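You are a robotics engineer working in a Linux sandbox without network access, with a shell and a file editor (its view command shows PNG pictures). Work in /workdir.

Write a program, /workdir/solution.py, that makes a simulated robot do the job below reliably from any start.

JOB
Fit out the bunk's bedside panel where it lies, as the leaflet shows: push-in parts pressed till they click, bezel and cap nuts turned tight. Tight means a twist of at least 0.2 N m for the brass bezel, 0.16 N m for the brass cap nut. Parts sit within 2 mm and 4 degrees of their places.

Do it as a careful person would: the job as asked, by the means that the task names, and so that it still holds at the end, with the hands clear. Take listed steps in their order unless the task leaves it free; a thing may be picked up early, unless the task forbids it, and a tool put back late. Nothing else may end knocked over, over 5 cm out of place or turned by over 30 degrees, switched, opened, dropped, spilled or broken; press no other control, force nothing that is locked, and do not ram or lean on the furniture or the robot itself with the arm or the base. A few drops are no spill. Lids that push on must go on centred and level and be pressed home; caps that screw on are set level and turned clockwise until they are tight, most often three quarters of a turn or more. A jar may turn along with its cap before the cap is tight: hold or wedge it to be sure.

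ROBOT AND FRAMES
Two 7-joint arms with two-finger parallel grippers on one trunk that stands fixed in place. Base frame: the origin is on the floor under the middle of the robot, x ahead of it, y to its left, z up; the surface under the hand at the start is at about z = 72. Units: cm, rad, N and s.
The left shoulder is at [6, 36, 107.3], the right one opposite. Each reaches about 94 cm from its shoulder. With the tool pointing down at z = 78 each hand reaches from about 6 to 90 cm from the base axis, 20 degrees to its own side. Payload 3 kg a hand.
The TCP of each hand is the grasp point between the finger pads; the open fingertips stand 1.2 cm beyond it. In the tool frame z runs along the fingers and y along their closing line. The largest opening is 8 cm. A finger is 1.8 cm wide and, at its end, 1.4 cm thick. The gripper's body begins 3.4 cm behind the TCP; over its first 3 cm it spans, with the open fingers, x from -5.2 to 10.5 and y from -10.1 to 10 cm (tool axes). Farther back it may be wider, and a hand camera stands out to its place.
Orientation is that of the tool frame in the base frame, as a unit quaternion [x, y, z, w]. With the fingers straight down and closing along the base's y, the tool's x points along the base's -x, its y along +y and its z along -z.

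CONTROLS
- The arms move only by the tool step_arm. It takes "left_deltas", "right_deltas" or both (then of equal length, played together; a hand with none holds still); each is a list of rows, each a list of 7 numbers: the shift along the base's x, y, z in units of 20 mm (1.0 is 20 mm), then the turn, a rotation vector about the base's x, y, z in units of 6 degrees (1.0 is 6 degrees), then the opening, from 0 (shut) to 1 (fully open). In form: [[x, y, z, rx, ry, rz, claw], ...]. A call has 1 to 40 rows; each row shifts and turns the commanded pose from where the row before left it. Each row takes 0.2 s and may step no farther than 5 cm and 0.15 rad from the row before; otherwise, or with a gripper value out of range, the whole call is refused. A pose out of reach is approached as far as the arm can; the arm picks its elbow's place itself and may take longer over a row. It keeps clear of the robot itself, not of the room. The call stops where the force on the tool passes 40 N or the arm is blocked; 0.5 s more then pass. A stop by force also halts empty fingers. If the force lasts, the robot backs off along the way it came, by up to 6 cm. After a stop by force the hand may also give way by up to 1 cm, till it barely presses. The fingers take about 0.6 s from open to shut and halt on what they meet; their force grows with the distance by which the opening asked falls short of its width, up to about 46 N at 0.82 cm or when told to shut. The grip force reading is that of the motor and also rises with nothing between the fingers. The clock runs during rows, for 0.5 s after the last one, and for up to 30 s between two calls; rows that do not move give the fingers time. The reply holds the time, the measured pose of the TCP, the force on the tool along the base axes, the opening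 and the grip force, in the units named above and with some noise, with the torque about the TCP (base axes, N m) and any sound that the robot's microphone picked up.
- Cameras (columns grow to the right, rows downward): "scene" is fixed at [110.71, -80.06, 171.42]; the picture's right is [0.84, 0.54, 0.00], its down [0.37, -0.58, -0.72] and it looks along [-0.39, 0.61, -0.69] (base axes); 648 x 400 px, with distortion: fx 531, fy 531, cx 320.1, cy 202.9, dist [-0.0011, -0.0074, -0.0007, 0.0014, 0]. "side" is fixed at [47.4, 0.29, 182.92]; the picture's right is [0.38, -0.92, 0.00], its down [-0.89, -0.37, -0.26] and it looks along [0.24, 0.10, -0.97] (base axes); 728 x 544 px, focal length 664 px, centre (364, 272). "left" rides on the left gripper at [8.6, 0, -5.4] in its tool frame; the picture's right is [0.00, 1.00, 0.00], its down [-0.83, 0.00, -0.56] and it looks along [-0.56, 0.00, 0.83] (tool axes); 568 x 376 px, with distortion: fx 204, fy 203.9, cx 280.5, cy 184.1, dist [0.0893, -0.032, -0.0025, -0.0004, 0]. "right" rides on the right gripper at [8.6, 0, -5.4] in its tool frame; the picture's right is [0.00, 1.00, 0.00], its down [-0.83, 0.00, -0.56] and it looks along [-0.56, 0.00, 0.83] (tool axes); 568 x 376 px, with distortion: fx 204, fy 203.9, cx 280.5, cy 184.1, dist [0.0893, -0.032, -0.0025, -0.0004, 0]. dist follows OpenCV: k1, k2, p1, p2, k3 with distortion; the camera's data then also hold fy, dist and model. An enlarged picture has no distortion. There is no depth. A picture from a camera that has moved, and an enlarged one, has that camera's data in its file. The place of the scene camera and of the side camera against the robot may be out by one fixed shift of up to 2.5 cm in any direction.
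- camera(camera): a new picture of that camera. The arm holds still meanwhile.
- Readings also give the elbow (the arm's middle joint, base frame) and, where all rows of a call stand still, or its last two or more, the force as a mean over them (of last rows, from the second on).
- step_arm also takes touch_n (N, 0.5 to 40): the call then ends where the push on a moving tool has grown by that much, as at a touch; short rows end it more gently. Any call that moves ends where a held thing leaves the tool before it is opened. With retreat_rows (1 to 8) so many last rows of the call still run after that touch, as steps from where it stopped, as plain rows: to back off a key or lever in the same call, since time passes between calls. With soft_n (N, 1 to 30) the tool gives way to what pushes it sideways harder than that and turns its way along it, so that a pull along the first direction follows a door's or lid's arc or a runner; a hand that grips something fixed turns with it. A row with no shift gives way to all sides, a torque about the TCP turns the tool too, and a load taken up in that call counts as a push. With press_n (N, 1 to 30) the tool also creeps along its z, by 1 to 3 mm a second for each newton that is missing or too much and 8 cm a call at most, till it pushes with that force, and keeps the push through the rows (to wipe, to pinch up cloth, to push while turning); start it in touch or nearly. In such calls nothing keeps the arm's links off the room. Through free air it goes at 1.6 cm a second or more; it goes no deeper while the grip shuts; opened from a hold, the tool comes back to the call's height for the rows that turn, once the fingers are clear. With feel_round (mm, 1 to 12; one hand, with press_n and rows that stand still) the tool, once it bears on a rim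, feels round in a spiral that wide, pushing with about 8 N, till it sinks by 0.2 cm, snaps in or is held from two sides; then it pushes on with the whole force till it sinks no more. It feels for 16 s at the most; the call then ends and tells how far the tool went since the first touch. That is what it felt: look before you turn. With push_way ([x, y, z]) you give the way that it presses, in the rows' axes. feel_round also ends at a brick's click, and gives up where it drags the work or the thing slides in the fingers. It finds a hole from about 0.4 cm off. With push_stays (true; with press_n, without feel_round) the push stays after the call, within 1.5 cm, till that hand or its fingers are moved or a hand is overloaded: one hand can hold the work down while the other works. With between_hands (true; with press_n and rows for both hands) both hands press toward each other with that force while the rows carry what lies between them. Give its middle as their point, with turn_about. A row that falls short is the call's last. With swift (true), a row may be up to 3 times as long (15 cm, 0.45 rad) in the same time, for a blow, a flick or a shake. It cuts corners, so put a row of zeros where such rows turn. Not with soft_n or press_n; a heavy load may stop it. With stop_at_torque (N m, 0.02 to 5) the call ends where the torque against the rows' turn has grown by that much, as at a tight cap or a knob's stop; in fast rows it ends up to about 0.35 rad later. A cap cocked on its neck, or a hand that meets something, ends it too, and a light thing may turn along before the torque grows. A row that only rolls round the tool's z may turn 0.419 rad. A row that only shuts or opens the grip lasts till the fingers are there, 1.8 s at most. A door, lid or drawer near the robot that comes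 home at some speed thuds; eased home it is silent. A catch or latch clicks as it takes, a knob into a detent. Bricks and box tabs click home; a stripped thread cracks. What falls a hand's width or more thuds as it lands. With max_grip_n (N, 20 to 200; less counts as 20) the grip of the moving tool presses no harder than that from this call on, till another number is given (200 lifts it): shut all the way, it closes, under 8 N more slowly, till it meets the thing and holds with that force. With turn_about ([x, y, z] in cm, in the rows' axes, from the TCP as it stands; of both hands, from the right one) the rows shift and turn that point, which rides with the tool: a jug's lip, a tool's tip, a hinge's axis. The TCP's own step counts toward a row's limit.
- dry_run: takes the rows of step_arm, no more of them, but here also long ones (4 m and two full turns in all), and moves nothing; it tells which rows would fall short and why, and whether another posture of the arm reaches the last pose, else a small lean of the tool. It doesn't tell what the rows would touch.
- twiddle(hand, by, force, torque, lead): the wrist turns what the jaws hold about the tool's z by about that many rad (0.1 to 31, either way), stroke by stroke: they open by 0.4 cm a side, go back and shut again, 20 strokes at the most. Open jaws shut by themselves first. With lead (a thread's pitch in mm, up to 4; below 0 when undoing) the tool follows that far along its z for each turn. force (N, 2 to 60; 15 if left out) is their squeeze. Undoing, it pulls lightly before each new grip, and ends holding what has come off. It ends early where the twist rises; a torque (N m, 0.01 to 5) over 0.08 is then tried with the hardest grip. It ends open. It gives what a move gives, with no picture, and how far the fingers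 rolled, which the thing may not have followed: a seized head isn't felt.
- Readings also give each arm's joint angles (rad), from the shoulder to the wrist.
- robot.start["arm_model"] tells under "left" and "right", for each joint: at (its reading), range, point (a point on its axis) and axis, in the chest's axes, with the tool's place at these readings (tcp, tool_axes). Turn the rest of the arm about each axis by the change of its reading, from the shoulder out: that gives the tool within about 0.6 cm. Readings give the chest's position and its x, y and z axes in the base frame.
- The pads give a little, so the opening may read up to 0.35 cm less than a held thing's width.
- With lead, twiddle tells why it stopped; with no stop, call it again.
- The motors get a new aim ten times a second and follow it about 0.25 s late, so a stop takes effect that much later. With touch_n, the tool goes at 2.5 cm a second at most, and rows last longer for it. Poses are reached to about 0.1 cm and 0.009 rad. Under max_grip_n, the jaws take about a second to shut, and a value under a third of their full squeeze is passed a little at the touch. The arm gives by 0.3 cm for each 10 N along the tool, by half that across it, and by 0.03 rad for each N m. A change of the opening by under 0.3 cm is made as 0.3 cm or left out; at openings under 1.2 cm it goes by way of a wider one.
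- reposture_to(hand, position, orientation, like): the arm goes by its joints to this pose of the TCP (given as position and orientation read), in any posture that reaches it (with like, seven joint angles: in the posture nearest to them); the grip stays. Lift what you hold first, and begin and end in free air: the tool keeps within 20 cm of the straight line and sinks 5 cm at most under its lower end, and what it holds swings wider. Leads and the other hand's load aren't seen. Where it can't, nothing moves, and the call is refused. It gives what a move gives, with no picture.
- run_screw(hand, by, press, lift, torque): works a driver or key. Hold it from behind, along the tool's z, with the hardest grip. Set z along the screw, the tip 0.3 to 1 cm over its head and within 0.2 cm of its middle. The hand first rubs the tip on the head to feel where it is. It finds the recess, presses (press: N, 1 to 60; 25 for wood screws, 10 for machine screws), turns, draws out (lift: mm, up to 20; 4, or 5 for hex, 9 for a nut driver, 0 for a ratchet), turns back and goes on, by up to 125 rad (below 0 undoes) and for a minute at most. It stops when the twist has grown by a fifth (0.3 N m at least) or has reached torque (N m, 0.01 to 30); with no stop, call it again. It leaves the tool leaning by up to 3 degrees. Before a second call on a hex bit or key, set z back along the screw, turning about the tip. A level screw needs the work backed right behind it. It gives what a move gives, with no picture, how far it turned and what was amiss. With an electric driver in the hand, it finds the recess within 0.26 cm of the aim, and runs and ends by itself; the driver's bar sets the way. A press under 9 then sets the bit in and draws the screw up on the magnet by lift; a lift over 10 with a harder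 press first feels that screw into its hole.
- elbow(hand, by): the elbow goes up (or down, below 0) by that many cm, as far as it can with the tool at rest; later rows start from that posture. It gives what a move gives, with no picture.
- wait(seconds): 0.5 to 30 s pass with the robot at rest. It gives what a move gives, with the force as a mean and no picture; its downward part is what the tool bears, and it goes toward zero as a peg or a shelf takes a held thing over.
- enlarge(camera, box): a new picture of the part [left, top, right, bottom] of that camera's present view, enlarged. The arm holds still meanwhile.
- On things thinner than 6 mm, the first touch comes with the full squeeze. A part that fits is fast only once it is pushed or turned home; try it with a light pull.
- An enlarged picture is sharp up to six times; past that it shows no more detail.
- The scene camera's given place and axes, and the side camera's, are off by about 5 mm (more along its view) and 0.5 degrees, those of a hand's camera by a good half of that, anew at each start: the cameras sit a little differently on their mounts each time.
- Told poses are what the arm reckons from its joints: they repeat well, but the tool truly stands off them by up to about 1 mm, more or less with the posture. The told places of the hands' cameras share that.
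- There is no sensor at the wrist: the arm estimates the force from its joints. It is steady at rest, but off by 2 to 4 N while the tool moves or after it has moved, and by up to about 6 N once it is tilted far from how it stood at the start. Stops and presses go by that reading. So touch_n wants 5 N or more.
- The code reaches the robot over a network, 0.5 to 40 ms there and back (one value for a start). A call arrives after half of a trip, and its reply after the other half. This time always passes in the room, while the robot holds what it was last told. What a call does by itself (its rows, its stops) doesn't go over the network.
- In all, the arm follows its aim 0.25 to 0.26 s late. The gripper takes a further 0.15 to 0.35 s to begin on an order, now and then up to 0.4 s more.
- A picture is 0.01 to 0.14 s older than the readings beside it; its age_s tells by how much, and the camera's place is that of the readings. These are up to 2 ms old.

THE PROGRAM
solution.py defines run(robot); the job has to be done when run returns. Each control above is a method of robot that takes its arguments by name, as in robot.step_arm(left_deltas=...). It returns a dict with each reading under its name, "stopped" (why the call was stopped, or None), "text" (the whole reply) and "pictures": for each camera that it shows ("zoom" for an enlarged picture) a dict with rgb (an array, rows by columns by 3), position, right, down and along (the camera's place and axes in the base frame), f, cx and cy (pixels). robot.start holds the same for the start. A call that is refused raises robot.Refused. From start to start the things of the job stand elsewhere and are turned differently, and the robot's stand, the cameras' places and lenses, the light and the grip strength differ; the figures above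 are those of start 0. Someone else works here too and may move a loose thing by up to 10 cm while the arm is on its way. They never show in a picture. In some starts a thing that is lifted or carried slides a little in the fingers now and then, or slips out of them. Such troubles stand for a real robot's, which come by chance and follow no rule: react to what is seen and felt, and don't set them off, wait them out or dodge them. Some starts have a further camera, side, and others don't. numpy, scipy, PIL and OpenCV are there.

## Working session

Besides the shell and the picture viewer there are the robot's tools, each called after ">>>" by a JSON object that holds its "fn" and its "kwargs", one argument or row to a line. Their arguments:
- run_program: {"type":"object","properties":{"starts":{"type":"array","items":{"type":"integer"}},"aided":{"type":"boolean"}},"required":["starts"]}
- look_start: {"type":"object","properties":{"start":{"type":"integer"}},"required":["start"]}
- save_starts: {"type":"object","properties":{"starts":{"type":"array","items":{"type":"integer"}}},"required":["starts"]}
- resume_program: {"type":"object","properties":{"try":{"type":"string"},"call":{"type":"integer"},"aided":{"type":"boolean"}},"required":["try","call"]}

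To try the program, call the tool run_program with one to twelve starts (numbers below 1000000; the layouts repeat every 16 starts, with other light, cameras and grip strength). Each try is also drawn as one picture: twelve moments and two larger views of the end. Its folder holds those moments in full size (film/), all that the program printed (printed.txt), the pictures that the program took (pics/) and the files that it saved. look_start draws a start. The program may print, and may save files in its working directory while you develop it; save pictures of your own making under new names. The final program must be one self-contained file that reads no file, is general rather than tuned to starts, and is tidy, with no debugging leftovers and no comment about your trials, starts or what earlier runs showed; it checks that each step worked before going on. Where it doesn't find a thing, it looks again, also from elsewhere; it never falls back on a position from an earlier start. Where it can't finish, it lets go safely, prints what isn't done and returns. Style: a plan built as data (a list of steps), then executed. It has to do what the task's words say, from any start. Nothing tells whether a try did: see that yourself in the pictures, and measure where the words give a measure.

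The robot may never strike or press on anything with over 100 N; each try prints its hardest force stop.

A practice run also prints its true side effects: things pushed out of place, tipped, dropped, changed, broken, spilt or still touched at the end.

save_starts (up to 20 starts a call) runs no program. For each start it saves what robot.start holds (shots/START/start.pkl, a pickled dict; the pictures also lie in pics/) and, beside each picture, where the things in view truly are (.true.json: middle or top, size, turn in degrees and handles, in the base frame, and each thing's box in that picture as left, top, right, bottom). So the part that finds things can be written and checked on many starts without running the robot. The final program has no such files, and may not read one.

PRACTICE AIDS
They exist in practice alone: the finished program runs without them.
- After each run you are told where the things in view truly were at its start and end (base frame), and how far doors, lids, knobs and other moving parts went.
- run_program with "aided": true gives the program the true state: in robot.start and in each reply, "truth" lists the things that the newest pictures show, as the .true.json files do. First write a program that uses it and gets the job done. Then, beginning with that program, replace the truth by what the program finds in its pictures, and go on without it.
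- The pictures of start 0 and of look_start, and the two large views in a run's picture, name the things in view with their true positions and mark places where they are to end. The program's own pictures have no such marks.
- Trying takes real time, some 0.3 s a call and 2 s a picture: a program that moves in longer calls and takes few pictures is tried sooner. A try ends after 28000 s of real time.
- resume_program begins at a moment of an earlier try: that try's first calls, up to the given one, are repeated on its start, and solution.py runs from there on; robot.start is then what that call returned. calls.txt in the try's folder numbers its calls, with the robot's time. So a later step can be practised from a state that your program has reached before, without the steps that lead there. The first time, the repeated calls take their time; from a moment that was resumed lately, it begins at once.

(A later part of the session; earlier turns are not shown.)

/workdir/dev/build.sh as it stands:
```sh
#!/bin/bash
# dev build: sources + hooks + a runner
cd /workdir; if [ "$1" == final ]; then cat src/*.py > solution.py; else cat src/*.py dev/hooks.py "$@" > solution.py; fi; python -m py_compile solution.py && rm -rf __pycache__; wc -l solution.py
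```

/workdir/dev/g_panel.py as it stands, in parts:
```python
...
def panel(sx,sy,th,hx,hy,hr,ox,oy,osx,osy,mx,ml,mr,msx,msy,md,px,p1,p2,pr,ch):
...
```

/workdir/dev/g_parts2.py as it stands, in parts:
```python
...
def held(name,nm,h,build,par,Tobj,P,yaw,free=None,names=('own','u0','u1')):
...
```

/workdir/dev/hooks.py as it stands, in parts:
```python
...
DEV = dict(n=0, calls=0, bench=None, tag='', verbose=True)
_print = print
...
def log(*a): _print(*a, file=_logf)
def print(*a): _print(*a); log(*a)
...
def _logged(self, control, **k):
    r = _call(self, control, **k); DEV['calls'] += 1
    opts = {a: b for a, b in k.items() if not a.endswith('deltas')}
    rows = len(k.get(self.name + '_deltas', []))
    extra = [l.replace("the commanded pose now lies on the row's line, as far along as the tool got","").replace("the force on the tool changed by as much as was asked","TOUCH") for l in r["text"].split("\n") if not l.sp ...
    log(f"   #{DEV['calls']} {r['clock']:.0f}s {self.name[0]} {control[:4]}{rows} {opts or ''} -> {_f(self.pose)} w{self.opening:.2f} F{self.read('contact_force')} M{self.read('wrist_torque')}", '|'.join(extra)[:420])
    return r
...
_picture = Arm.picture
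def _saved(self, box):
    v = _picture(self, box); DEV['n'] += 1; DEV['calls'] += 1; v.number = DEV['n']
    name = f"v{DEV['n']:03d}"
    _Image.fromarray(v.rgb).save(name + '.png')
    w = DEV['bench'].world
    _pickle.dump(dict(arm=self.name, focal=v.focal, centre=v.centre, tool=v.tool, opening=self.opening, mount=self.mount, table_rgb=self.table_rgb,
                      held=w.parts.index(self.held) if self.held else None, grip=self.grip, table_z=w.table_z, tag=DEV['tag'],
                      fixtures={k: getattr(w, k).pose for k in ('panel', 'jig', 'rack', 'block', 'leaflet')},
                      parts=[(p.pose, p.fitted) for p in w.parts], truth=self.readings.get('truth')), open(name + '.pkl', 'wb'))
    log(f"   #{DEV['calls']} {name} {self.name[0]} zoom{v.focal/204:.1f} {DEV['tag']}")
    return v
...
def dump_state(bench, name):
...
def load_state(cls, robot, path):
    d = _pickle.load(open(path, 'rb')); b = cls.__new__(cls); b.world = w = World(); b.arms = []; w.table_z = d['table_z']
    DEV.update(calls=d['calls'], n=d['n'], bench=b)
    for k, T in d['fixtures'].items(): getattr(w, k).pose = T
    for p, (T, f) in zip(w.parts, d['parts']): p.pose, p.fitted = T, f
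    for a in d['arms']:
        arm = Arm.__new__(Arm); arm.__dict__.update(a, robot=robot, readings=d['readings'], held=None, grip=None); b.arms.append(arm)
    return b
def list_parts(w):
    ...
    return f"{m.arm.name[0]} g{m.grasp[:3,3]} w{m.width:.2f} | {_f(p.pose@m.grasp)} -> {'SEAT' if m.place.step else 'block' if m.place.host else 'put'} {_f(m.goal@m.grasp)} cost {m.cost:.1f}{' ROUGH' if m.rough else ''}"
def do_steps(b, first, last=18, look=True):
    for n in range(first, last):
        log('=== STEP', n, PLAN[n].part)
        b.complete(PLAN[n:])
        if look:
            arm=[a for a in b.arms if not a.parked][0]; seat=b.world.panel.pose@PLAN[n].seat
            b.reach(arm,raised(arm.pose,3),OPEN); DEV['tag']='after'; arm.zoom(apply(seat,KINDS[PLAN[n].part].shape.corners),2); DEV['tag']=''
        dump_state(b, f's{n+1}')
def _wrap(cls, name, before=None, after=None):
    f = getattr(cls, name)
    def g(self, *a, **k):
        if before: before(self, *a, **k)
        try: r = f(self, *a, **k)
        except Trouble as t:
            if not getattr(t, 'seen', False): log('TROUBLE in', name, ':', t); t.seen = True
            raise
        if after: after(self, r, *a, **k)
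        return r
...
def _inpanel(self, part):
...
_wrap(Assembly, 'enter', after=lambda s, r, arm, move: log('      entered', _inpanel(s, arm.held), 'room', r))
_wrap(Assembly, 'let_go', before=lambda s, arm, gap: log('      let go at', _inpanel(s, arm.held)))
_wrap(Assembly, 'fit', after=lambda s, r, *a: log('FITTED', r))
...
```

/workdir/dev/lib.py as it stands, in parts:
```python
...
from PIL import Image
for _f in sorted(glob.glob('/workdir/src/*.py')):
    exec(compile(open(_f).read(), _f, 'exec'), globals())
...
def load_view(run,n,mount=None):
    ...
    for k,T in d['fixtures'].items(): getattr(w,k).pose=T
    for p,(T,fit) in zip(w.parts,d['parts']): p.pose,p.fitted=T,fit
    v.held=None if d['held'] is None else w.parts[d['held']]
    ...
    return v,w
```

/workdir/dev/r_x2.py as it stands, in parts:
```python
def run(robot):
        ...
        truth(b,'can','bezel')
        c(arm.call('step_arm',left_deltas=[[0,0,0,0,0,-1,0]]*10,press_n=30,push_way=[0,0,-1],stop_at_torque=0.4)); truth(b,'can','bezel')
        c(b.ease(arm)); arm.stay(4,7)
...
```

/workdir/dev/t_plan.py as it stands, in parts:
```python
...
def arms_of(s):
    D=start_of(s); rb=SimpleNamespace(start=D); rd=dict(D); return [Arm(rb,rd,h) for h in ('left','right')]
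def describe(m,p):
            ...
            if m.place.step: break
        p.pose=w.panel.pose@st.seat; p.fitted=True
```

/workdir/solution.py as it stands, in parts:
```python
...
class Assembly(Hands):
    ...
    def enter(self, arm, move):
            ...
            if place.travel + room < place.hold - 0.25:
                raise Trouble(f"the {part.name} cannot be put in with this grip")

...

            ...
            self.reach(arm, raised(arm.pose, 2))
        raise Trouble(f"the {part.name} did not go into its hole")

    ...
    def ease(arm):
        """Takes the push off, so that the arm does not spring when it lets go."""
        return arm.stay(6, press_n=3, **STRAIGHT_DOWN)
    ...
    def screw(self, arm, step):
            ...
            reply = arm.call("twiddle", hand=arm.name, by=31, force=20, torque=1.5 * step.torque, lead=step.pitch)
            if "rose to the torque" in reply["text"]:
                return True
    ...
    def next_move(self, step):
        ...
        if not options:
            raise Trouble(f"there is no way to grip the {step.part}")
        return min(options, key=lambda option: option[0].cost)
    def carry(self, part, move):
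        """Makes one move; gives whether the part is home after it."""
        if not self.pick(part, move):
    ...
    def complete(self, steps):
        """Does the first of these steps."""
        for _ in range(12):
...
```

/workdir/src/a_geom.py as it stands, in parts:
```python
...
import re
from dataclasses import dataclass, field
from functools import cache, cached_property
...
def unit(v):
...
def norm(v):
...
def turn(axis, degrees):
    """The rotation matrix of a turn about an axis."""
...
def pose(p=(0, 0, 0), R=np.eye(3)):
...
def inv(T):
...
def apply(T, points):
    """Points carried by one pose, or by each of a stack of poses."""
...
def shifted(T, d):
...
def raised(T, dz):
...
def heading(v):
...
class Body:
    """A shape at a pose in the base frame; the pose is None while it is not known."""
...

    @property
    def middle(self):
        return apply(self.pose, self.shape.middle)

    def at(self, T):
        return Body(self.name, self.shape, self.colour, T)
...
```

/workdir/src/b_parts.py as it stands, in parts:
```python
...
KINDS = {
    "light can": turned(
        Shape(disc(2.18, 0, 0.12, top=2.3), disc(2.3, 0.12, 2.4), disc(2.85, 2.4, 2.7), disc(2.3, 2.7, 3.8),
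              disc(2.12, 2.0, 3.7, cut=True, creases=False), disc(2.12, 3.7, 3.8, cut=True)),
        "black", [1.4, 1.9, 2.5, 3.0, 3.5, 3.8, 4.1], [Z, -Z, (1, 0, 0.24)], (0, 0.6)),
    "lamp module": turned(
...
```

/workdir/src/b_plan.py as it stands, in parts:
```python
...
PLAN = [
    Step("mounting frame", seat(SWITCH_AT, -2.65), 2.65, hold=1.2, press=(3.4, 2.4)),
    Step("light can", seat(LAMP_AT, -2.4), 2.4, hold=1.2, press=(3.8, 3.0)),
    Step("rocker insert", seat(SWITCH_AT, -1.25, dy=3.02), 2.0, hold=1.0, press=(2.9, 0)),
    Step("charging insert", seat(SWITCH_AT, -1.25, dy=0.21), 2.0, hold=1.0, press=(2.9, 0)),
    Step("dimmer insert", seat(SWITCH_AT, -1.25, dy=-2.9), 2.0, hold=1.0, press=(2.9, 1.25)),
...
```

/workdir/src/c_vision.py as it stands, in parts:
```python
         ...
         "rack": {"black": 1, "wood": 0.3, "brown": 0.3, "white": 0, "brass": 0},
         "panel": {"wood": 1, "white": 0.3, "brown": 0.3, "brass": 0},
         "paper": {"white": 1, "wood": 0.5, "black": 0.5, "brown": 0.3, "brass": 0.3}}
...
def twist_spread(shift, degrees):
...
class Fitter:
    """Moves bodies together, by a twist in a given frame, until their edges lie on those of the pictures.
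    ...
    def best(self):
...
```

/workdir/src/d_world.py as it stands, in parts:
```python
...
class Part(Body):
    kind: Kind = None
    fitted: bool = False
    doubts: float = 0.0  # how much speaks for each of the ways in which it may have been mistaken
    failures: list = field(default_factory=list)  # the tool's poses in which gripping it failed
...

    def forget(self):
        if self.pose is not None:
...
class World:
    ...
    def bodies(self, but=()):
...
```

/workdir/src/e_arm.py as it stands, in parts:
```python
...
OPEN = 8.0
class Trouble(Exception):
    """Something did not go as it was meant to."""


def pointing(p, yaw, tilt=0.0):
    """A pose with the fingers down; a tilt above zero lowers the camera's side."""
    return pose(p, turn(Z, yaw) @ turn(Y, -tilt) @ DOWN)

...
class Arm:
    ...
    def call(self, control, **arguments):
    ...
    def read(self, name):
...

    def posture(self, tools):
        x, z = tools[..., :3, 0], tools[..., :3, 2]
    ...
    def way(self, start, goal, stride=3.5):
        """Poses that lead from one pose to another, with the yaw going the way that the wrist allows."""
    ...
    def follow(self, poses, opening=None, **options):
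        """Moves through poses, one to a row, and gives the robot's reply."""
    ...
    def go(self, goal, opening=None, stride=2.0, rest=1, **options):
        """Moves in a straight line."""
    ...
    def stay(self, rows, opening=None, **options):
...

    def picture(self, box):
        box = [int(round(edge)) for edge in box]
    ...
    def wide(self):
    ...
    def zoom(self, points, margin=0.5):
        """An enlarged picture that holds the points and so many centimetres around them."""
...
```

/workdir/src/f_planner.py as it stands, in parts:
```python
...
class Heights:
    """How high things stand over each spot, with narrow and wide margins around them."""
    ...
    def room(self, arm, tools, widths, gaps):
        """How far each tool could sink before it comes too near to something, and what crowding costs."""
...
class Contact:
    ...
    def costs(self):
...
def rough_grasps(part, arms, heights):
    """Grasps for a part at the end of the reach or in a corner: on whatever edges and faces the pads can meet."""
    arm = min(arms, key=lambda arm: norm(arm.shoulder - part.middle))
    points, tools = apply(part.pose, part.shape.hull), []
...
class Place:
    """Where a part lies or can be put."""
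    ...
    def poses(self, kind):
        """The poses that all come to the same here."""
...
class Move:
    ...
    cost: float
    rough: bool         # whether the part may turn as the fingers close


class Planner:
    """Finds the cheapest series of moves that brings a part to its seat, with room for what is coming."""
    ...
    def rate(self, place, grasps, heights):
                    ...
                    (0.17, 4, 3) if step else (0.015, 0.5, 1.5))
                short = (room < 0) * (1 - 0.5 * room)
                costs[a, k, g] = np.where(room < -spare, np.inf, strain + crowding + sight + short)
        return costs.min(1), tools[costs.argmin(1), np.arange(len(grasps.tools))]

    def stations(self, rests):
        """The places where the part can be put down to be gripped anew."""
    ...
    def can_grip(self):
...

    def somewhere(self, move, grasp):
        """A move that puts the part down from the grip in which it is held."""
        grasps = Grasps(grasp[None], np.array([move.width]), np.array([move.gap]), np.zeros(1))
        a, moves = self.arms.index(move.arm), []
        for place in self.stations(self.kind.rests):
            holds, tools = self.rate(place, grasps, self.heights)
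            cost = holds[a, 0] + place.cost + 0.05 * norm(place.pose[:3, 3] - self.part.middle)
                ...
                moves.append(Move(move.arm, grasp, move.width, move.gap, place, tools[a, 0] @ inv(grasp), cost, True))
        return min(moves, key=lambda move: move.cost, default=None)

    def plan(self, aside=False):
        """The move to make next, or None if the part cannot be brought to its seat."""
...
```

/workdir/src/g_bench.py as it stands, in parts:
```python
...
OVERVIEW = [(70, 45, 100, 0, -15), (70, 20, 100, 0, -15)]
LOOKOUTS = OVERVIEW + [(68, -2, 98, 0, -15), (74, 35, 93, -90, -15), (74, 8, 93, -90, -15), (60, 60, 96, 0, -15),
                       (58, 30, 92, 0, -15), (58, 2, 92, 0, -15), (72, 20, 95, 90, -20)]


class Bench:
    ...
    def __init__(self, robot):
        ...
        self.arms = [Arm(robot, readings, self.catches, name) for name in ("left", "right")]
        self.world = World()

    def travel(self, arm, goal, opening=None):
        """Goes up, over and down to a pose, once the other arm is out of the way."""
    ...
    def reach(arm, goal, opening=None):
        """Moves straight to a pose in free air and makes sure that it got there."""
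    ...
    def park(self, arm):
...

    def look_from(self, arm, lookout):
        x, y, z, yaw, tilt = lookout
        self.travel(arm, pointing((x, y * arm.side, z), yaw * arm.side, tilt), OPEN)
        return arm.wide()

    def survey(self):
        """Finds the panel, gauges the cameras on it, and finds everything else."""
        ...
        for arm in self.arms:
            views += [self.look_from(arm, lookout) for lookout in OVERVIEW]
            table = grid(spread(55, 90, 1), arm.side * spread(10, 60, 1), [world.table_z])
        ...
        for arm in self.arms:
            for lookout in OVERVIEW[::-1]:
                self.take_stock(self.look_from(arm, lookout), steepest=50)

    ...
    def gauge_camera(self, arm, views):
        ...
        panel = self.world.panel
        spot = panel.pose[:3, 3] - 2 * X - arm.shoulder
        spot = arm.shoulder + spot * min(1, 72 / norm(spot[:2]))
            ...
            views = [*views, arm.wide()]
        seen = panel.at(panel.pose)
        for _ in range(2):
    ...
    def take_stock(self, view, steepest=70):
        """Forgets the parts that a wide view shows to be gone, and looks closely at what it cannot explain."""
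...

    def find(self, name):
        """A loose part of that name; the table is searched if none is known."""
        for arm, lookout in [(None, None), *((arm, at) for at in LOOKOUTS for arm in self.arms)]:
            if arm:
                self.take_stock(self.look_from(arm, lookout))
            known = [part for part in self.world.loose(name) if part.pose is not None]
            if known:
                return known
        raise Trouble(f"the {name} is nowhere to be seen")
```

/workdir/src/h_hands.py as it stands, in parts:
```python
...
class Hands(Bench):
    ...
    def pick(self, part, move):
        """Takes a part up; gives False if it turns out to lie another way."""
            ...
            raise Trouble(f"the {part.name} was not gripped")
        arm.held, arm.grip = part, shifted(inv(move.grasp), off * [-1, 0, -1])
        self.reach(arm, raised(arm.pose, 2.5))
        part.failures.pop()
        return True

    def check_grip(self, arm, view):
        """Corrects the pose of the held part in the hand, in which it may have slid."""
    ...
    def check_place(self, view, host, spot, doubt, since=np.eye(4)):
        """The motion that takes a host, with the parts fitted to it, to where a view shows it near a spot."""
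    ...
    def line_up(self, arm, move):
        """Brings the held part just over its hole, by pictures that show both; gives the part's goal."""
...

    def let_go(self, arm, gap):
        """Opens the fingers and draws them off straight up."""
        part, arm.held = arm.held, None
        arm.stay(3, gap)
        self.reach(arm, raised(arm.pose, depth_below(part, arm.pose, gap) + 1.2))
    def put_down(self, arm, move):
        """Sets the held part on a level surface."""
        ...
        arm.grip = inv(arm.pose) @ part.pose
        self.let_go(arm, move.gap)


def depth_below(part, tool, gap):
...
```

```bash
cd /workdir; python - <<'EOF'
def sub(f, a, b, n=1):
    s=open(f).read(); assert a in s, (f,a); open(f,'w').write(s.replace(a,b,n))
sub('src/c_vision.py','"panel": {"wood": 1, "white": 0.3, "brown": 0.3, "brass": 0}','"panel": {"wood": 1, "white": 0, "brown": 0, "brass": 0}')

# bench: local search first
s=open('src/g_bench.py').read()
a=s.index('    def find(self, name):')
s=s[:a]+'''    def find(self, name):
        """The loose parts of that name; if none is known, looks round where one was, and then all over the table."""
        parts = self.world.loose(name)
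        lookouts = [(arm, at) for part in parts if part.last_seen is not None
                    for arm in [self.nearest_arm(part.last_seen)] for at in arm.lookouts(part.last_seen, 93, CLOSE_LOOKS)]
        lookouts += [(arm, arm.lookout(*at)) for group in LOOKOUTS for arm in self.busy_first for at in group]
        for arm, at in lookouts:
            if all(part.pose is None for part in parts):
                self.take_stock(self.look_from(arm, at))
        if all(part.pose is None for part in parts):
            raise Trouble(f"the {name} is nowhere to be seen")
        return [part for part in parts if part.pose is not None]
'''
s=s.replace('''LOOKOUTS = OVERVIEW + [(68, -2, 98, 0, -15), (74, 35, 93, -90, -15), (74, 8, 93, -90, -15), (60, 60, 96, 0, -15),
                       (58, 30, 92, 0, -15), (58, 2, 92, 0, -15), (72, 20, 95, 90, -20)]
''','''LOOKOUTS = [OVERVIEW + [(68, -2, 98, 0, -15)],
            [(74, 8, 93, -90, -15), (74, 35, 93, -90, -15), (60, 60, 96, 0, -15)],
            [(58, 30, 92, 0, -15), (58, 2, 92, 0, -15), (72, 20, 95, 90, -20)]]
# How a hand looks at a spot: its yaw from the shoulder's bearing towards its own side, its tilt, and how much higher.
CLOSE_LOOKS = [(0, -15, 0), (-80, -10, 0), (70, -10, 0)]
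ALL_ROUND = [(70, 15, 2), (0, -15, 6), (-60, 10, 0), (-125, -10, 4)]
''')
s=s.replace('''    def look_from(self, arm, lookout):
        x, y, z, yaw, tilt = lookout
        self.travel(arm, pointing((x, y * arm.side, z), yaw * arm.side, tilt), OPEN)
        return arm.wide()
''','''    def nearest_arm(self, spot):
        return min(self.arms, key=lambda arm: norm(arm.shoulder - spot))

    @property
    def busy_first(self):
        return sorted(self.arms, key=lambda arm: arm.parked)

    def look_from(self, arm, lookout):
        self.travel(arm, lookout, OPEN)
        return arm.wide()
''')
s=s.replace('self.look_from(arm, lookout) for lookout in OVERVIEW]','self.look_from(arm, arm.lookout(*at)) for at in OVERVIEW]')
s=s.replace('''            for lookout in OVERVIEW[::-1]:
                self.take_stock(self.look_from(arm, lookout), steepest=50)''','''            for at in OVERVIEW[::-1]:
                self.take_stock(self.look_from(arm, arm.lookout(*at)), steepest=50)''')
a=s.index("        spot = panel.pose[:3, 3] - 2 * X - arm.shoulder"); b=s.index("        seen = panel.at(panel.pose)")
s=s[:a]+'''        lookouts = arm.lookouts(panel.pose[:3, 3] - 2 * X, panel.pose[2, 3] + 15, ALL_ROUND)
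        views = views + [self.look_from(arm, at) for at in lookouts]
'''+s[b:]
open('src/g_bench.py','w').write(s)
sub('src/e_arm.py','''    def picture(self, box):''','''    def lookout(self, x, y, z, yaw, tilt):
        return pointing((x, y * self.side, z), yaw * self.side, tilt)

    def lookouts(self, spot, z, ways):
        """Poses over a spot, or as near to it as the arm reaches with ease."""
        out = (spot - self.shoulder) * [1, 1, 0]
        x, y, _ = self.shoulder + unit(out) * min(norm(out), 72)
        return [pointing((x, y, z + higher), heading(out) + self.side * yaw, tilt) for yaw, tilt, higher in ways]

    def picture(self, box):''')
sub('src/f_planner.py','''                short = (room < 0) * (1 - 0.5 * room)
                costs[a, k, g] = np.where(room < -spare, np.inf, strain + crowding + sight + short)''','''                short = (room < 0) * (1 - 0.5 * room)
                off_axis = 5 * norm(grasps.tools[g, :2, 3]) * bool(step and step.how == "screw")
                costs[a, k, g] = np.where(room < -spare, np.inf, strain + crowding + sight + short + off_axis)''')
sub('src/f_planner.py','''        arm = min(arms, key=lambda arm: norm(arm.shoulder - part.middle))''' .lstrip(),'''arm = min(arms, key=lambda arm: norm(arm.shoulder - part.middle))''')
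EOF
cat > src/i_fitting.py <<'EOF'


# ------------------------------------------------------------------ fitting

LIGHTLY, FIRMLY = ({"push_way": [0, 0, -1], "soft_n": soft} for soft in (3, 6))
ENTERED = 0.33  # from this depth on, a part is past the lead-in of its hole


class Fitting(Hands):
    """Puts parts into their seats and makes them fast."""

    @property
    def clicked(self):
        return self.catches[-1:] == [True]

    @property
    def unlatched(self):
        return self.catches[-1:] == [False]

    def enter(self, arm, move):
        """Lowers the held part into its hole with a light touch; gives whether the hand has room to go all the way."""
        place, part = move.place, arm.held
        for _ in range(3):
            tool = self.line_up(arm, move) @ inv(arm.grip)
            (room,), _ = Heights(self.world, [part]).room(arm, tool[None], move.width, move.width)
            if place.travel + room < place.hold - 0.25:
                raise Trouble(f"the {part.name} cannot be put in with this grip")
            lowest = raised(tool, max(-room - 0.1, 0))
            pushed = place.step and place.step.how == "click" and room > -0.3
            enough = tool[2, 3] + place.travel - (ENTERED if pushed else 0.8 * place.hold)
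            for attempt in (lambda: arm.go(lowest, stride=0.4, touch_n=8),
                            lambda: arm.stay(8, press_n=8, **LIGHTLY),
                            lambda: arm.go(pose((*arm.pose[:2, 3], lowest[2, 3]), tool[:3, :3]), stride=0.4, touch_n=8),
                            lambda: arm.stay(4, press_n=10, feel_round=3, push_way=[0, 0, -1])):
                attempt()
                if not arm.gripping:
                    raise Trouble(f"the {part.name} slipped out of the fingers")
                if arm.pose[2, 3] < enough:
                    return room > -0.3
            self.ease(arm)
            self.reach(arm, raised(arm.pose, max(tool[2, 3] + place.travel + 1 - arm.pose[2, 3], 1)))
        raise Trouble(f"the {part.name} did not go into its hole")

    @staticmethod
    def ease(arm):
        """Takes the push off, so that the arm does not spring when it lets go."""
        arm.stay(6, press_n=3, **LIGHTLY)

    def push(self, arm, ramp=0.15):
        """Presses straight down, ever harder, until a click is heard, and eases off again."""
        circle = [0.12 * (turn(Z, a) @ X) for a in range(0, 720, 60)] + [0 * X]
        for attempt in (lambda: arm.stay(9, press_n=20, **FIRMLY),
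                        lambda: arm.stay(6, press_n=30, **FIRMLY),
                        lambda: arm.follow([shifted(arm.pose, d) for d in circle], press_n=30, push_way=[0, 0, -1]),
                        lambda: arm.go(raised(arm.pose, -3 * ramp), stride=ramp, rest=3)):
            if not self.clicked:
                attempt()
        self.ease(arm)

    def lay(self, arm, goal):
        """Presses the held part down gently until it is at its height or sinks no more."""
        for force in (8, 8, 12):
            if arm.held.pose[2, 3] > goal[2, 3] + 0.1:
                arm.stay(10, press_n=force, **LIGHTLY)
        self.ease(arm)

    def pressing(self, part, step):
        """The cost, the arm and the pose in which fingertips best press on a part in its seat."""
        height, opening = step.press
        top, options = apply(self.world.panel.pose @ step.seat, (0, 0, height)), []
        heights = Heights(self.world, [part])
        for arm, yaw, tilt in itertools.product(self.arms, range(0, 360, 30 if part.kind.round else 180), (0, 12, -12)):
            tool = pointing(top + 1.2 * Z, heading(part.pose[:3, 0]) + yaw, tilt)
            (room,), (crowding,) = heights.room(arm, tool[None], opening, opening)
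            cost = arm.posture(tool).cost + crowding + 0.2 * abs(tilt) + 20 * max(-room, 0) + 0.5 * arm.parked
            options.append((cost, arm, tool))
        return min(options, key=lambda option: option[0])

    def press_home(self, part, step, ramp=0.15):
        """Presses a part that stands in its hole with the fingertips; gives the arm that did it."""
        _, arm, tool = self.pressing(part, step)
        above = raised(tool, max(apply(part.pose, (0, 0, step.press[0]))[2] + 2.2 - tool[2, 3], 1.0))
        self.travel(arm, above, step.press[1])
        arm.go(raised(tool, -0.1), stride=0.4, touch_n=8)
        if step.how == "click" or self.unlatched:
            self.push(arm, ramp)
        else:
            arm.stay(10, press_n=12, **FIRMLY)
            self.ease(arm)
        self.reach(arm, raised(tool, 4))
        return arm

    def latch_again(self, spot):
        """Presses on the fitted parts near a spot until the catch that was heard to let go has taken again."""
        near = [(part, part.step) for part in self.world.parts
                if part.fitted and part.step.press and norm(part.middle - spot) < 7]
        for cost, part, step in sorted(((self.pressing(*pair)[0], *pair) for pair in near), key=lambda row: row[0]):
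            if self.unlatched and cost < 12:
                self.press_home(part, step)

    def tighten(self, arm, move):
        """Turns a part that stands on its thread until it is tight; gives whether it is."""
        step = move.place.step
        lowest = (move.goal @ move.grasp)[2, 3] - 0.1
        for _ in range(9):
            loose = self.unlatched
            reply = arm.call("twiddle", hand=arm.name, by=31, force=20, torque=1.5 * step.torque, lead=step.pitch)
            arm.asked = min(arm.opening, OPEN)
            if "rose to the torque" in reply["text"] and arm.pose[2, 3] < lowest + 0.45:
                return True
            tool = raised(arm.pose, max(lowest - arm.pose[2, 3], 0))
            if loose and self.unlatched:
                arm.stay(4, move.gap)
                self.latch_again(move.goal[:3, 3])
                tool = pose((*move.goal[:2, 3], lowest + 0.3), (move.goal @ move.grasp)[:3, :3])
                self.travel(arm, tool, move.gap)
            elif tool[2, 3] > arm.pose[2, 3] + 0.15:
                arm.stay(4, move.gap)
                self.reach(arm, tool)
        return False

    def seated(self, arm, part, step):
        """Looks at a part that was let go at its seat, and corrects its pose; gives whether it is down."""
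        world = self.world
        self.reach(arm, raised(arm.pose, 2), OPEN)
        seat = min(Place(world.panel.pose @ step.seat, step=step).poses(part.kind), key=lambda T: norm(T - part.pose).sum())
        view = arm.zoom(np.vstack([apply(T, part.shape.corners) for T in (seat, part.pose)]), 1.5)
        correction = self.check_place(view, world.panel, seat[:3, 3], 0.1)
        others = [body.at(correction @ body.pose) for body in world.bodies([part])]
        down, loose = (Fitter([view], [part.at(correction @ T)], others, pose(T[:3, 3]), twist_spread(*sigma)).best()
                       for T, sigma in ((seat, ((0.03, 0.03, 0.15), (1, 1, 0.5))), (part.pose, ((0.15, 0.15, 0.5), 3))))
        if down.quality > 0.4 and down.twist[2] < 0.25 and down.evidence > loose.evidence - 0.1 * down.length:
            part.pose = seat
            return True
        if loose.quality < 0.35:
            raise Trouble(f"the {part.name} is not in its seat")
        part.pose = inv(correction) @ loose.move @ correction @ part.pose
        return False

    def fit(self, arm, move):
        """Puts the held part into its seat and makes it fast; gives whether it is."""
        part, step = arm.held, move.place.step
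        self.catches.clear()
        all_the_way = self.enter(arm, move)
        if step.how == "screw":
            tight = self.tighten(arm, move)
            arm.held.pose = move.goal
            self.let_go(arm, move.gap)
            return self.seated(arm, part, step) and tight
        if all_the_way:
            self.push(arm) if step.how == "click" else self.lay(arm, move.goal)
        self.let_go(arm, move.gap)
        for ramp in (0.15, 0.3, 0.45):
            if self.seated(arm, part, step) and (self.clicked or step.how == "lay"):
                return True
            arm = self.press_home(part, step, ramp)
        down = self.seated(arm, part, step)
        if down and step.how == "click" and not self.clicked:
            print(f"The {part.name} is down, but no click was heard.")
        return down


class Assembly(Fitting):
    """Works through the plan, and starts a step afresh where it goes wrong."""

    def next_move(self, step):
        """The move to make for a step, and the part to make it with."""
        parts = self.find(step.part)
        options = [(move, part) for part in parts if (move := Planner(self.world, self.arms, part, step).plan())]
        if not options:
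            for part in parts:
                part.forget()
            raise Trouble(f"there is no way to grip the {step.part}")
        return min(options, key=lambda option: option[0].cost)

    def make_room(self, steps):
        """A move that takes a part of a later step out of a place where the first step would shut it in."""
        world = self.world
        coming = [Body(step.part, KINDS[step.part].shape, "", world.panel.pose @ step.seat) for step in steps]
        for part in world.loose():
            n = [step.part for step in steps].index(part.name)
            if n and part.pose is not None and norm(part.middle - coming[0].middle) < 28:
                before, after = (Planner(world, self.arms, part, steps[n], coming[:k]) for k in (0, 1))
                if not after.can_grip() and before.can_grip():
                    move = Planner(world, self.arms, part, steps[n], coming[:n]).plan(aside=True)
                    if move:
                        return move, part
        return None

    def carry(self, part, move):
        """Makes one move; gives whether the part is home after it."""
        if not self.pick(part, move):
            return False
        if move.place.step:
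            part.step = move.place.step if self.fit(move.arm, move) else None
        elif move.place.host:
            self.enter(move.arm, move)
            self.lay(move.arm, move.goal)
            self.let_go(move.arm, move.gap)
            part.pose = move.goal
        else:
            self.put_down(move.arm, move)
        return part.fitted

    def recover(self, part, move):
        """Gets the hand free after a trouble: puts down what it still holds, or else looks for the part anew."""
        arm = move.arm
        arm.stay(3)
        if arm.held and arm.gripping:
            self.reach(arm, raised(arm.pose, 2))
            somewhere = Planner(self.world, self.arms, part, PLAN[self.world.parts.index(part)]).somewhere(move)
            self.put_down(arm, somewhere or move.back(part))
            return
        arm.held = None
        arm.stay(3, max(arm.asked, move.gap))
        part.forget()
        self.reach(arm, raised(arm.pose, 8))
        arm.stay(2, OPEN)
        self.take_stock(arm.wide())

    def complete(self, steps):
        """Does the first of these steps."""
        trouble = None
        for _ in range(16):
            try:
                if self.unfinished:
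                    self.recover(*self.unfinished)
                self.unfinished = None
                move, part = self.make_room(steps) or self.next_move(steps[0])
                self.unfinished = part, move
                home, self.unfinished = self.carry(part, move), None
                if home:
                    return self.latch_again(part.middle)
            except Trouble as latest:
                if str(latest) == str(trouble) and not self.unfinished:
                    raise
                trouble = latest
        raise trouble or Trouble(f"the {steps[0].part} does not stay in its seat")

    def stand_back(self):
        """Puts down what is still held and takes both hands away."""
        with suppress(Trouble):
            if self.unfinished:
                self.recover(*self.unfinished)
        for arm in self.busy_first:
            with suppress(Trouble):
                self.park(arm)


def run(robot):
    assembly, todo = Assembly(robot), list(PLAN)
    try:
        assembly.survey()
        while todo:
            assembly.complete(todo)
            del todo[0]
    except (Trouble, robot.Refused) as trouble:
        print(f"Stopped, because {trouble}. Not fitted: {', '.join(step.part for step in todo)}.")
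    else:
        print("The panel is fitted out.")
    assembly.stand_back()
EOF
python - <<'EOF'
def sub(f, a, b, n=1):
    s=open(f).read(); assert a in s, (f,a); open(f,'w').write(s.replace(a,b,n))
import os; os.chdir('/workdir')
sub('src/a_geom.py','from dataclasses import','from contextlib import suppress\nfrom dataclasses import')
sub('src/d_world.py','''    fitted: bool = False
''','''    step: Step = None  # the step of the plan in which it was fitted
''')
sub('src/d_world.py','''    def forget(self):''','''    @property
    def fitted(self):
        return self.step is not None

    def forget(self):''')
sub('src/e_arm.py','''    def posture(self, tools):''','''    @property
    def gripping(self):
        return self.opening > 0.25

    def posture(self, tools):''')
sub('src/f_planner.py','''    def somewhere(self, move, grasp):
        """A move that puts the part down from the grip in which it is held."""
''','''    def somewhere(self, move):
        """A move that puts the part down from the grip in which it is held."""
        grasp = inv(move.arm.grip)
''')
sub('src/f_planner.py','''        for place in self.stations(self.kind.rests):
            holds''','''        for place in self.stations(self.kind.rests):
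            holds''')
sub('src/f_planner.py','''        return min(moves, key=lambda move: move.cost, default=None)

    def plan''','''        back = Move(move.arm, grasp, move.width, move.gap, Place(move.start), move.start, 0.0, True, move.start)
        return min(moves, key=lambda move: move.cost, default=back)

    def plan''')
sub('src/f_planner.py','''    rough: bool         # whether the part may turn as the fingers close
''','''    rough: bool         # whether the part may turn as the fingers close
    start: np.ndarray = None  # the part's pose when it was taken up
''')
sub('src/i_fitting.py','''            somewhere = Planner(self.world, self.arms, part, PLAN[self.world.parts.index(part)]).somewhere(move)
            self.put_down(arm, somewhere or move.back(part))
''','''            self.put_down(arm, Planner(self.world, self.arms, part, PLAN[0]).somewhere(move))
''')
sub('src/h_hands.py','''        arm.held, arm.grip = part, shifted(inv(move.grasp), off * [-1, 0, -1])
''','''        arm.held, arm.grip, move.start = part, shifted(inv(move.grasp), off * [-1, 0, -1]), part.pose
''')
sub('src/g_bench.py','''        self.world = World()
''','''        self.world = World()
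        self.unfinished = None  # the part and the move that a trouble has broken off
''')
# hooks
sub('dev/hooks.py',"v = _picture(self, box); DEV['n'] += 1; DEV['calls'] += 1;","v = _picture(self, box); DEV['n'] += 1;")
sub('dev/hooks.py',"    log(f\"   #{DEV['calls']} {r['clock']:.0f}s","    if control != 'enlarge' or 'heard' in r['text']: log(f\"   #{DEV['calls']} {r['clock']:.0f}s")
sub('dev/hooks.py',"b.arms = []; w.table_z","b.arms = []; b.catches = []; b.unfinished = None; w.table_z")
sub('dev/hooks.py',"for p, (T, f) in zip(w.parts, d['parts']): p.pose, p.fitted = T, f","for p, (T, f) in zip(w.parts, d['parts']): p.pose, p.step = T, min([s for s in PLAN if s.part == p.name], key=lambda s: norm((w.panel.pose @ s.seat - T)[:3, 3])) if f else None")
sub('dev/hooks.py',"readings=d['readings'], held=None","readings=d['readings'], catches=b.catches, held=None")
sub('dev/lib.py',"p.pose,p.fitted=T,fit","p.pose,p.step=T,(PLAN[w.parts.index(p)] if fit else None)")
sub('dev/t_plan.py',"p.fitted=True","p.step=st")
sub('dev/t_plan.py',"Arm(rb,rd,h)","Arm(rb,rd,[],h)")
s=open('dev/hooks.py').read()
a=s.index('def do_steps'); b=s.index('def _wrap')
s=s[:a]+'''def do_steps(b, first, last=18):
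    for n in range(first, last): b.complete(PLAN[n:])
'''+s[b:]
s+='''_wrap(Assembly, 'complete', before=lambda s, steps: log('=== STEP', 18 - len(steps), steps[0].part, f"cpu{_time.process_time():.0f}"), after=lambda s, r, steps: dump_state(s, f's{19 - len(steps)}'))
_wrap(Assembly, 'survey', after=lambda s, r: (list_parts(s.world), dump_state(s, 's0')))
_wrap(Assembly, 'seated', after=lambda s, r, arm, part, step: log('      seated', r, _inpanel(s, part), s.catches))
_wrap(Assembly, 'press_home', before=lambda s, part, *a: log('PRESS', part.name))
_wrap(Assembly, 'next_move')
_wrap(Assembly, 'find', before=lambda s, name: all(p.pose is None for p in s.world.loose(name)) and log('SEARCH', name))
_wrap(Part, 'forget', before=lambda p: p.pose is not None and log('FORGET', p.name, p.middle))
'''
open('dev/hooks.py','w').write(s)
open('dev/r_all.py','w').write('''_run = run
def run(robot):
    try: _run(robot)
    except Exception: print(_tb.format_exc()[-900:])
    L = open('log.txt').read().split('\\n')
    _print(f"calls {DEV['calls']} pics {DEV['n']} cpu {_time.process_time():.0f}", {k: sum(k in l for l in L) for k in ('MOVE', 'TROUBLE', 'SEARCH', 'PRESS', 'heard: pop', 'at 40 N')})
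''')
EOF
cat > /tmp/fix.py <<'EOF'
s=open('/workdir/src/i_fitting.py').read()
s=s.replace('''            arm.held.pose = move.goal
            self.let_go(arm, move.gap)
            return''','''            self.let_go(arm, move.gap)
            part.pose = move.goal
            return''')
open('/workdir/src/i_fitting.py','w').write(s)
EOF
python /tmp/fix.py; dev/build.sh dev/r_all.py
```

```text
2077 solution.py
```

```bash
cd /workdir; python - <<'EOF'
def sub(f, a, b, n=1):
    s=open(f).read(); assert a in s, (f,a); open(f,'w').write(s.replace(a,b,n))
sub('src/e_arm.py','''    """Something did not go as it was meant to."""
''','''    """Something did not go as it was meant to."""


class DeadEnd(Trouble):
    """A trouble that no further attempt will mend."""
''')
sub('src/h_hands.py','''        self.reach(arm, raised(arm.pose, 2.5))
        part.failures.pop()
''','''        if move.place.host and norm((move.goal - part.pose)[:2, 3]) < 1:
            self.draw_out(arm, move)
        self.reach(arm, raised(arm.pose, 2.5))
        part.failures.pop()
''')
sub('src/h_hands.py','''    def check_grip(self, arm, view):''','''    def draw_out(self, arm, move):
        """Takes the held part out of its hole again, with too light a pull to lift the panel."""
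        part, free = arm.held, raised(arm.pose, move.place.travel)
        if all(arm.go(free, stride=0.3, touch_n=7)["stopped"] for _ in range(2)):
            self.let_go(arm, part, move.gap)
            raise DeadEnd(f"the {part.name} is stuck")

    def check_grip(self, arm, view):''')
sub('src/h_hands.py','''    def let_go(self, arm, gap):
        """Opens the fingers and draws them off straight up."""
        part, arm.held = arm.held, None
''','''    def let_go(self, arm, part, gap):
        """Opens the fingers and draws them off straight up."""
        arm.held = None
''')
sub('src/h_hands.py','self.let_go(arm, move.gap)','self.let_go(arm, part, move.gap)')
s=open('src/i_fitting.py').read()
s=s.replace('self.let_go(arm, move.gap)','self.let_go(arm, part, move.gap)').replace('self.let_go(move.arm, move.gap)','self.let_go(move.arm, part, move.gap)')
a=s.index('    def tighten('); b=s.index('    def seated(')
s=s[:a]+'''    def tighten(self, arm, part, move):
        """Turns a part that stands on its thread until it is tight."""
        step, home = move.place.step, move.goal @ inv(arm.grip)
        arm.held, part.pose = None, move.goal
        for _ in range(9):
            loose = self.unlatched
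            reply = arm.call("twiddle", hand=arm.name, by=31, force=20, torque=1.5 * step.torque, lead=step.pitch)
            arm.asked, height = move.gap, arm.pose[2, 3] - home[2, 3]
            if "rose to the torque" in reply["text"]:
                if height < 0.35:
                    return
                arm.call("twiddle", hand=arm.name, by=-3, force=20, torque=1.5 * step.torque, lead=-step.pitch)
            elif loose and self.unlatched:
                self.let_go(arm, part, move.gap)
                self.latch_again(part.middle)
                self.travel(arm, raised(home, 0.3), move.gap)
            elif height < -0.25:
                arm.stay(4, move.gap)
                self.reach(arm, raised(arm.pose, -height))
        self.let_go(arm, part, move.gap)
        raise DeadEnd(f"the {part.name} does not get tight")

'''+s[b:]
s=s.replace('''            tight = self.tighten(arm, move)
            self.let_go(arm, part, move.gap)
            part.pose = move.goal
            return self.seated(arm, part, step) and tight
''','''            self.tighten(arm, part, move)
            self.let_go(arm, part, move.gap)
            if not self.seated(arm, part, step):
                raise DeadEnd(f"the {part.name} got tight before it was down")
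            return True
''')
s=s.replace('''            except Trouble as latest:
                if str(latest) == str(trouble) and not self.unfinished:
                    raise
                trouble = latest
''','''            except Trouble as latest:
                if isinstance(latest, DeadEnd) or str(latest) == str(trouble) and not self.unfinished:
                    raise
                trouble = latest
''')
open('src/i_fitting.py','w').write(s)
sub('dev/hooks.py',"lambda s, arm, gap: log('      let go at', _inpanel(s, arm.held))","lambda s, arm, part, gap: log('      let go at', _inpanel(s, part))")
EOF
dev/build.sh dev/r_all.py; python -m pyflakes solution.py 2>/dev/null | head; cd dev; timeout 500 python t_plan.py 10 15 2>&1 | cut -c1-210
```

```text
2092 solution.py
START 10
  unting frame r g[4.71 0.   4.2 ] w1.18 | [ 66.4 -53.7  76.2] yaw125 tilt-0 slack16.86 -> SEAT [ 77.5 -17.2  76.7] yaw0 tilt-0 slack6.07 cost 8.1 0.0s
  light can    l g[0.  0.  4.1] w4.60 | [61.6 28.5 76.1] yaw-176 tilt-0 slack23.49 -> SEAT [77.   7.  76.8] yaw-180 tilt-0 slack3.36 cost 6.0 0.1s
  ocker insert r g[ 0.9 -0.   1.8] w2.40 | [ 74.1 -27.1  73.7] yaw92 tilt30 slack9.59 -> put [ 63.4 -20.3  77. ] yaw-60 tilt-60 slack9.98 cost 12.9 6.5s
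  ocker insert r g[0.  0.  3.3] w1.60 | [ 63.  -19.5  78.4] yaw30 tilt-0 slack20.76 -> SEAT [77.5 -9.5 77.2] yaw-0 tilt-0 slack3.84 cost 5.4 0.0s
  rging insert r g[0.9 0.  1.8] w2.00 | [ 55.7 -26.3  73.9] yaw77 tilt30 slack26.23 -> put [ 63.4 -20.3  77. ] yaw-60 tilt-60 slack9.98 cost 11.9 7.1s
  rging insert r g[0.  0.  3.3] w2.00 | [ 63.  -19.5  78.4] yaw120 tilt-0 slack20.76 -> SEAT [ 77.5 -12.3  77.2] yaw90 tilt0 slack4.76 cost 5.4 0.0s
  immer insert r g[0.9 0.  2.3] w2.36 | [ 88.7 -31.6  74.1] yaw55 tilt30 slack1.20 -> put [ 63.4 -20.3  77.4] yaw-60 tilt-60 slack10.10 cost 12.0 5.9s
  immer insert r g[0.  0.  3.3] w2.36 | [ 63.  -19.5  78.4] yaw120 tilt-0 slack20.76 -> SEAT [ 77.5 -15.4  77.2] yaw90 tilt-0 slack5.67 cost 5.3 0.0s
  lamp module  l g[0.  0.  3.1] w4.00 | [63.5 19.7 75.1] yaw58 tilt0 slack19.70 -> SEAT [77.   7.  77.8] yaw-90 tilt0 slack3.49 cost 6.3 0.1s
  switch cover r g[0.   0.   1.55] w5.20 | [ 63.3 -30.8  73.6] yaw85 tilt-0 slack21.50 -> SEAT [ 77.5 -12.5  76.7] yaw90 tilt-0 slack4.75 cost 5.9 0.0s
  opal lens    l g[0.  0.  1.4] w4.60 | [55.6 18.1 73.4] yaw-23 tilt0 slack26.08 -> SEAT [77.   7.  78.2] yaw-90 tilt0 slack3.53 cost 6.9 0.1s
  dimmer knob  r g[0.  0.  1.7] w2.20 | [ 78.6 -43.5  73.7] yaw-78 tilt0 slack6.48 -> SEAT [ 77.5 -15.4  78.6] yaw-60 tilt0 slack5.85 cost 5.3 0.1s
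  brass bezel  l g[0.  0.  1.8] w5.80 | [74.9 46.  73.8] yaw-2 tilt-0 slack9.80 -> SEAT [77.   7.  77.2] yaw-180 tilt-0 slack3.41 cost 5.5 0.0s
  edge bracket l g[0.  0.  4.5] w6.50 | [75.9 33.5 78.4] yaw-90 tilt0 slack10.26 -> SEAT [65.2 11.5 79.6] yaw-90 tilt0 slack16.20 cost 4.7 0.0s
  edge bracket l g[0.  0.  4.5] w6.50 | [75.9 23.5 78.4] yaw-90 tilt0 slack9.20 -> SEAT [65.2 -8.5 79.6] yaw-90 tilt0 slack6.28 cost 4.8 0.0s
  ledge board  l g[-2.5  0.   3.5] w1.00 | [83.4 31.  75.9] yaw-90 tilt0 slack2.36 -> SEAT [63.2  4.  78.6] yaw-90 tilt0 slack14.61 cost 5.1 0.0s
  NO PLAN book bar [57.9 -6.8 72. ]
  rass cap nut r g[0.  0.  1.7] w2.50 | [ 53.6 -50.5  73.7] yaw4 tilt0 slack29.01 -> SEAT [67.2 11.5 82.9] yaw-30 tilt0 slack3.14 cost 6.1 0.1s
  rass cap nut r g[0.  0.  1.7] w2.50 | [ 77.5 -49.   73.7] yaw85 tilt-0 slack6.79 -> SEAT [67.2 -8.5 82.9] yaw90 tilt-0 slack13.49 cost 5.2 0.1s
  peg          r g[0.7 0.  4. ] w1.23 | [ 72.  -47.9  73.7] yaw-128 tilt-42 slack13.25 -> block [ 79.6 -36.   76.4] yaw60 tilt45 slack8.84 cost 13.9 2.3s
  peg          r g[ 0.  -0.   6.3] w2.20 | [ 80.  -35.4  78.7] yaw60 tilt-0 slack6.27 -> SEAT [ 65.8 -13.5  80. ] yaw90 tilt-0 slack16.47 cost 6.2 0.1s
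  peg          r g[0.7 0.  4. ] w1.23 | [ 57.5 -42.7  73.7] yaw14 tilt-42 slack12.13 -> block [ 79.6 -36.   76.4] yaw60 tilt45 slack8.84 cost 13.9 2.3s
  peg          r g[0.  0.  6.3] w2.20 | [ 80.  -35.4  78.7] yaw45 tilt0 slack6.27 -> SEAT [ 65.8 -18.5  80. ] yaw105 tilt0 slack18.04 cost 6.2 0.1s
START 15
  unting frame r g[0.  0.  4.3] w4.40 | [ 57.5 -28.3  76.3] yaw10 tilt-0 slack27.45 -> SEAT [77.5 -7.5 76.8] yaw90 tilt-0 slack3.07 cost 5.9 0.0s
  light can    l g[0.  0.  4.1] w4.60 | [60.4 51.9 76.1] yaw65 tilt-0 slack22.92 -> SEAT [77.  12.  76.8] yaw-180 tilt-0 slack5.08 cost 5.9 0.1s
  ocker insert r g[0.9 0.  1.8] w2.40 | [ 56.4 -44.8  73.7] yaw36 tilt30 slack25.64 -> put [ 63.4 -15.3  77. ] yaw-60 tilt-60 slack9.83 cost 13.4 5.8s
  ocker insert r g[0.  0.  3.3] w1.60 | [ 63.  -14.5  78.4] yaw30 tilt-0 slack19.18 -> SEAT [77.5 -4.5 77.2] yaw-0 tilt-0 slack1.96 cost 5.6 0.0s
  rging insert r g[0.9  0.   1.45] w2.00 | [ 70.  -24.5  73.9] yaw-59 tilt0 slack14.29 -> put [ 63.  -14.5  77.1] yaw90 tilt0 slack18.95 cost 16.4 7.4s
  rging insert r g[0.9 0.  1.8] w2.00 | [ 63.  -14.9  77.1] yaw90 tilt30 slack19.05 -> put [ 63.4 -15.3  77. ] yaw-60 tilt-60 slack9.83 cost 11.8 6.2s
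  rging insert r g[0.  0.  3.3] w2.00 | [ 63.  -14.5  78.4] yaw120 tilt-0 slack19.18 -> SEAT [77.5 -7.3 77.2] yaw90 tilt-0 slack3.04 cost 5.5 0.0s
  immer insert r g[0.9 0.  2.3] w2.36 | [ 58.8 -39.   74.1] yaw179 tilt30 slack15.22 -> put [ 63.4 -15.3  77.4] yaw-60 tilt-60 slack9.96 cost 11.9 5.7s
  immer insert r g[0.  0.  3.3] w2.36 | [ 63.  -14.5  78.4] yaw120 tilt-0 slack19.18 -> SEAT [ 77.5 -10.4  77.2] yaw90 tilt0 slack4.14 cost 5.4 0.0s
  lamp module  l g[0.  0.  3.1] w4.00 | [68.  39.9 75.1] yaw-160 tilt-0 slack17.39 -> SEAT [77.  12.  77.8] yaw-180 tilt-0 slack5.21 cost 6.1 0.1s
  NO PLAN switch cover [ 90.7 -28.3  72. ]
  opal lens    l g[0.  0.  1.4] w4.60 | [60.8 40.8 73.4] yaw-162 tilt0 slack23.88 -> SEAT [77.  12.  78.2] yaw-90 tilt0 slack5.25 cost 6.7 0.1s
  dimmer knob  r g[0.  0.  1.7] w2.20 | [ 53.3 -19.1  73.7] yaw-8 tilt-0 slack28.54 -> SEAT [ 77.5 -10.4  78.6] yaw90 tilt-0 slack4.31 cost 6.0 0.1s
  brass bezel  l g[0.  0.  1.8] w5.80 | [59.1 29.6 73.8] yaw-43 tilt-0 slack25.45 -> SEAT [77.  12.  77.2] yaw-135 tilt-0 slack5.13 cost 6.0 0.1s
  edge bracket l g[0.  0.  4.5] w6.50 | [75.9 38.5 78.4] yaw-90 tilt0 slack10.25 -> SEAT [65.2 16.5 79.6] yaw-90 tilt0 slack17.91 cost 4.7 0.0s
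  edge bracket l g[0.  0.  4.5] w6.50 | [75.9 28.5 78.4] yaw-90 tilt0 slack9.89 -> SEAT [65.2 -3.5 79.6] yaw-90 tilt0 slack9.14 cost 4.8 0.0s
  ledge board  l g[-2.5  0.   3.5] w1.00 | [83.4 36.  75.9] yaw-90 tilt0 slack2.51 -> SEAT [63.2  9.  78.6] yaw-90 tilt0 slack16.86 cost 5.1 0.0s
  book bar     r g[ 5.  -0.   1.6] w1.80 | [56.7 -7.7 73.6] yaw98 tilt15 slack21.14 -> SEAT [67.2  1.5 81.8] yaw90 tilt15 slack10.91 cost 10.1 0.1s
  rass cap nut r g[ 0.  -0.6  1.7] w2.50 | [ 81.7 -37.1  73.7] yaw-1 tilt-0 slack3.80 -> SEAT [66.8 16.1 82.9] yaw45 tilt-0 slack0.57 cost 9.7 0.8s
  rass cap nut r g[0.  0.  1.7] w2.50 | [ 74.8 -49.5  73.7] yaw152 tilt0 slack9.28 -> SEAT [67.2 -3.5 82.9] yaw-30 tilt0 slack11.28 cost 5.2 0.1s
  peg          r g[0.7 0.  4. ] w1.23 | [ 66.8 -39.3  73.7] yaw-71 tilt-42 slack10.18 -> block [ 79.6 -31.   76.4] yaw60 tilt45 slack9.16 cost 13.9 2.4s
  peg          r g[0.  0.  6.3] w2.20 | [ 80.  -30.4  78.7] yaw150 tilt-0 slack6.05 -> SEAT [65.8 -8.5 80. ] yaw45 tilt-0 slack14.54 cost 6.2 0.1s
  peg          r g[ 0.7 -0.   4. ] w1.23 | [ 72.3 -31.6  73.7] yaw91 tilt-42 slack8.92 -> block [ 79.6 -31.   76.4] yaw60 tilt45 slack9.16 cost 13.9 2.3s
  peg          r g[0.  0.  6.3] w2.20 | [ 80.  -30.4  78.7] yaw-60 tilt0 slack6.05 -> SEAT [ 65.8 -13.5  80. ] yaw-45 tilt-0 slack16.46 cost 6.2 0.1s
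```

```bash
cd /workdir; python - <<'EOF'
def sub(f, a, b, n=1):
    s=open(f).read(); assert a in s, (f,a); open(f,'w').write(s.replace(a,b,n))
sub('src/f_planner.py','''                off_axis = 5 * norm(grasps.tools[g, :2, 3]) * bool(step and step.how == "screw")
                costs[a, k, g] = np.where(room < -spare, np.inf, strain + crowding + sight + short + off_axis)''','''                turning = (8 * norm(grasps.tools[g, :2, 3]) + 2 * strain) * bool(step and step.how == "screw")
                costs[a, k, g] = np.where(room < -spare, np.inf, strain + crowding + sight + short + turning)''')
EOF
dev/build.sh dev/r_all.py
```

```text
2092 solution.py
```

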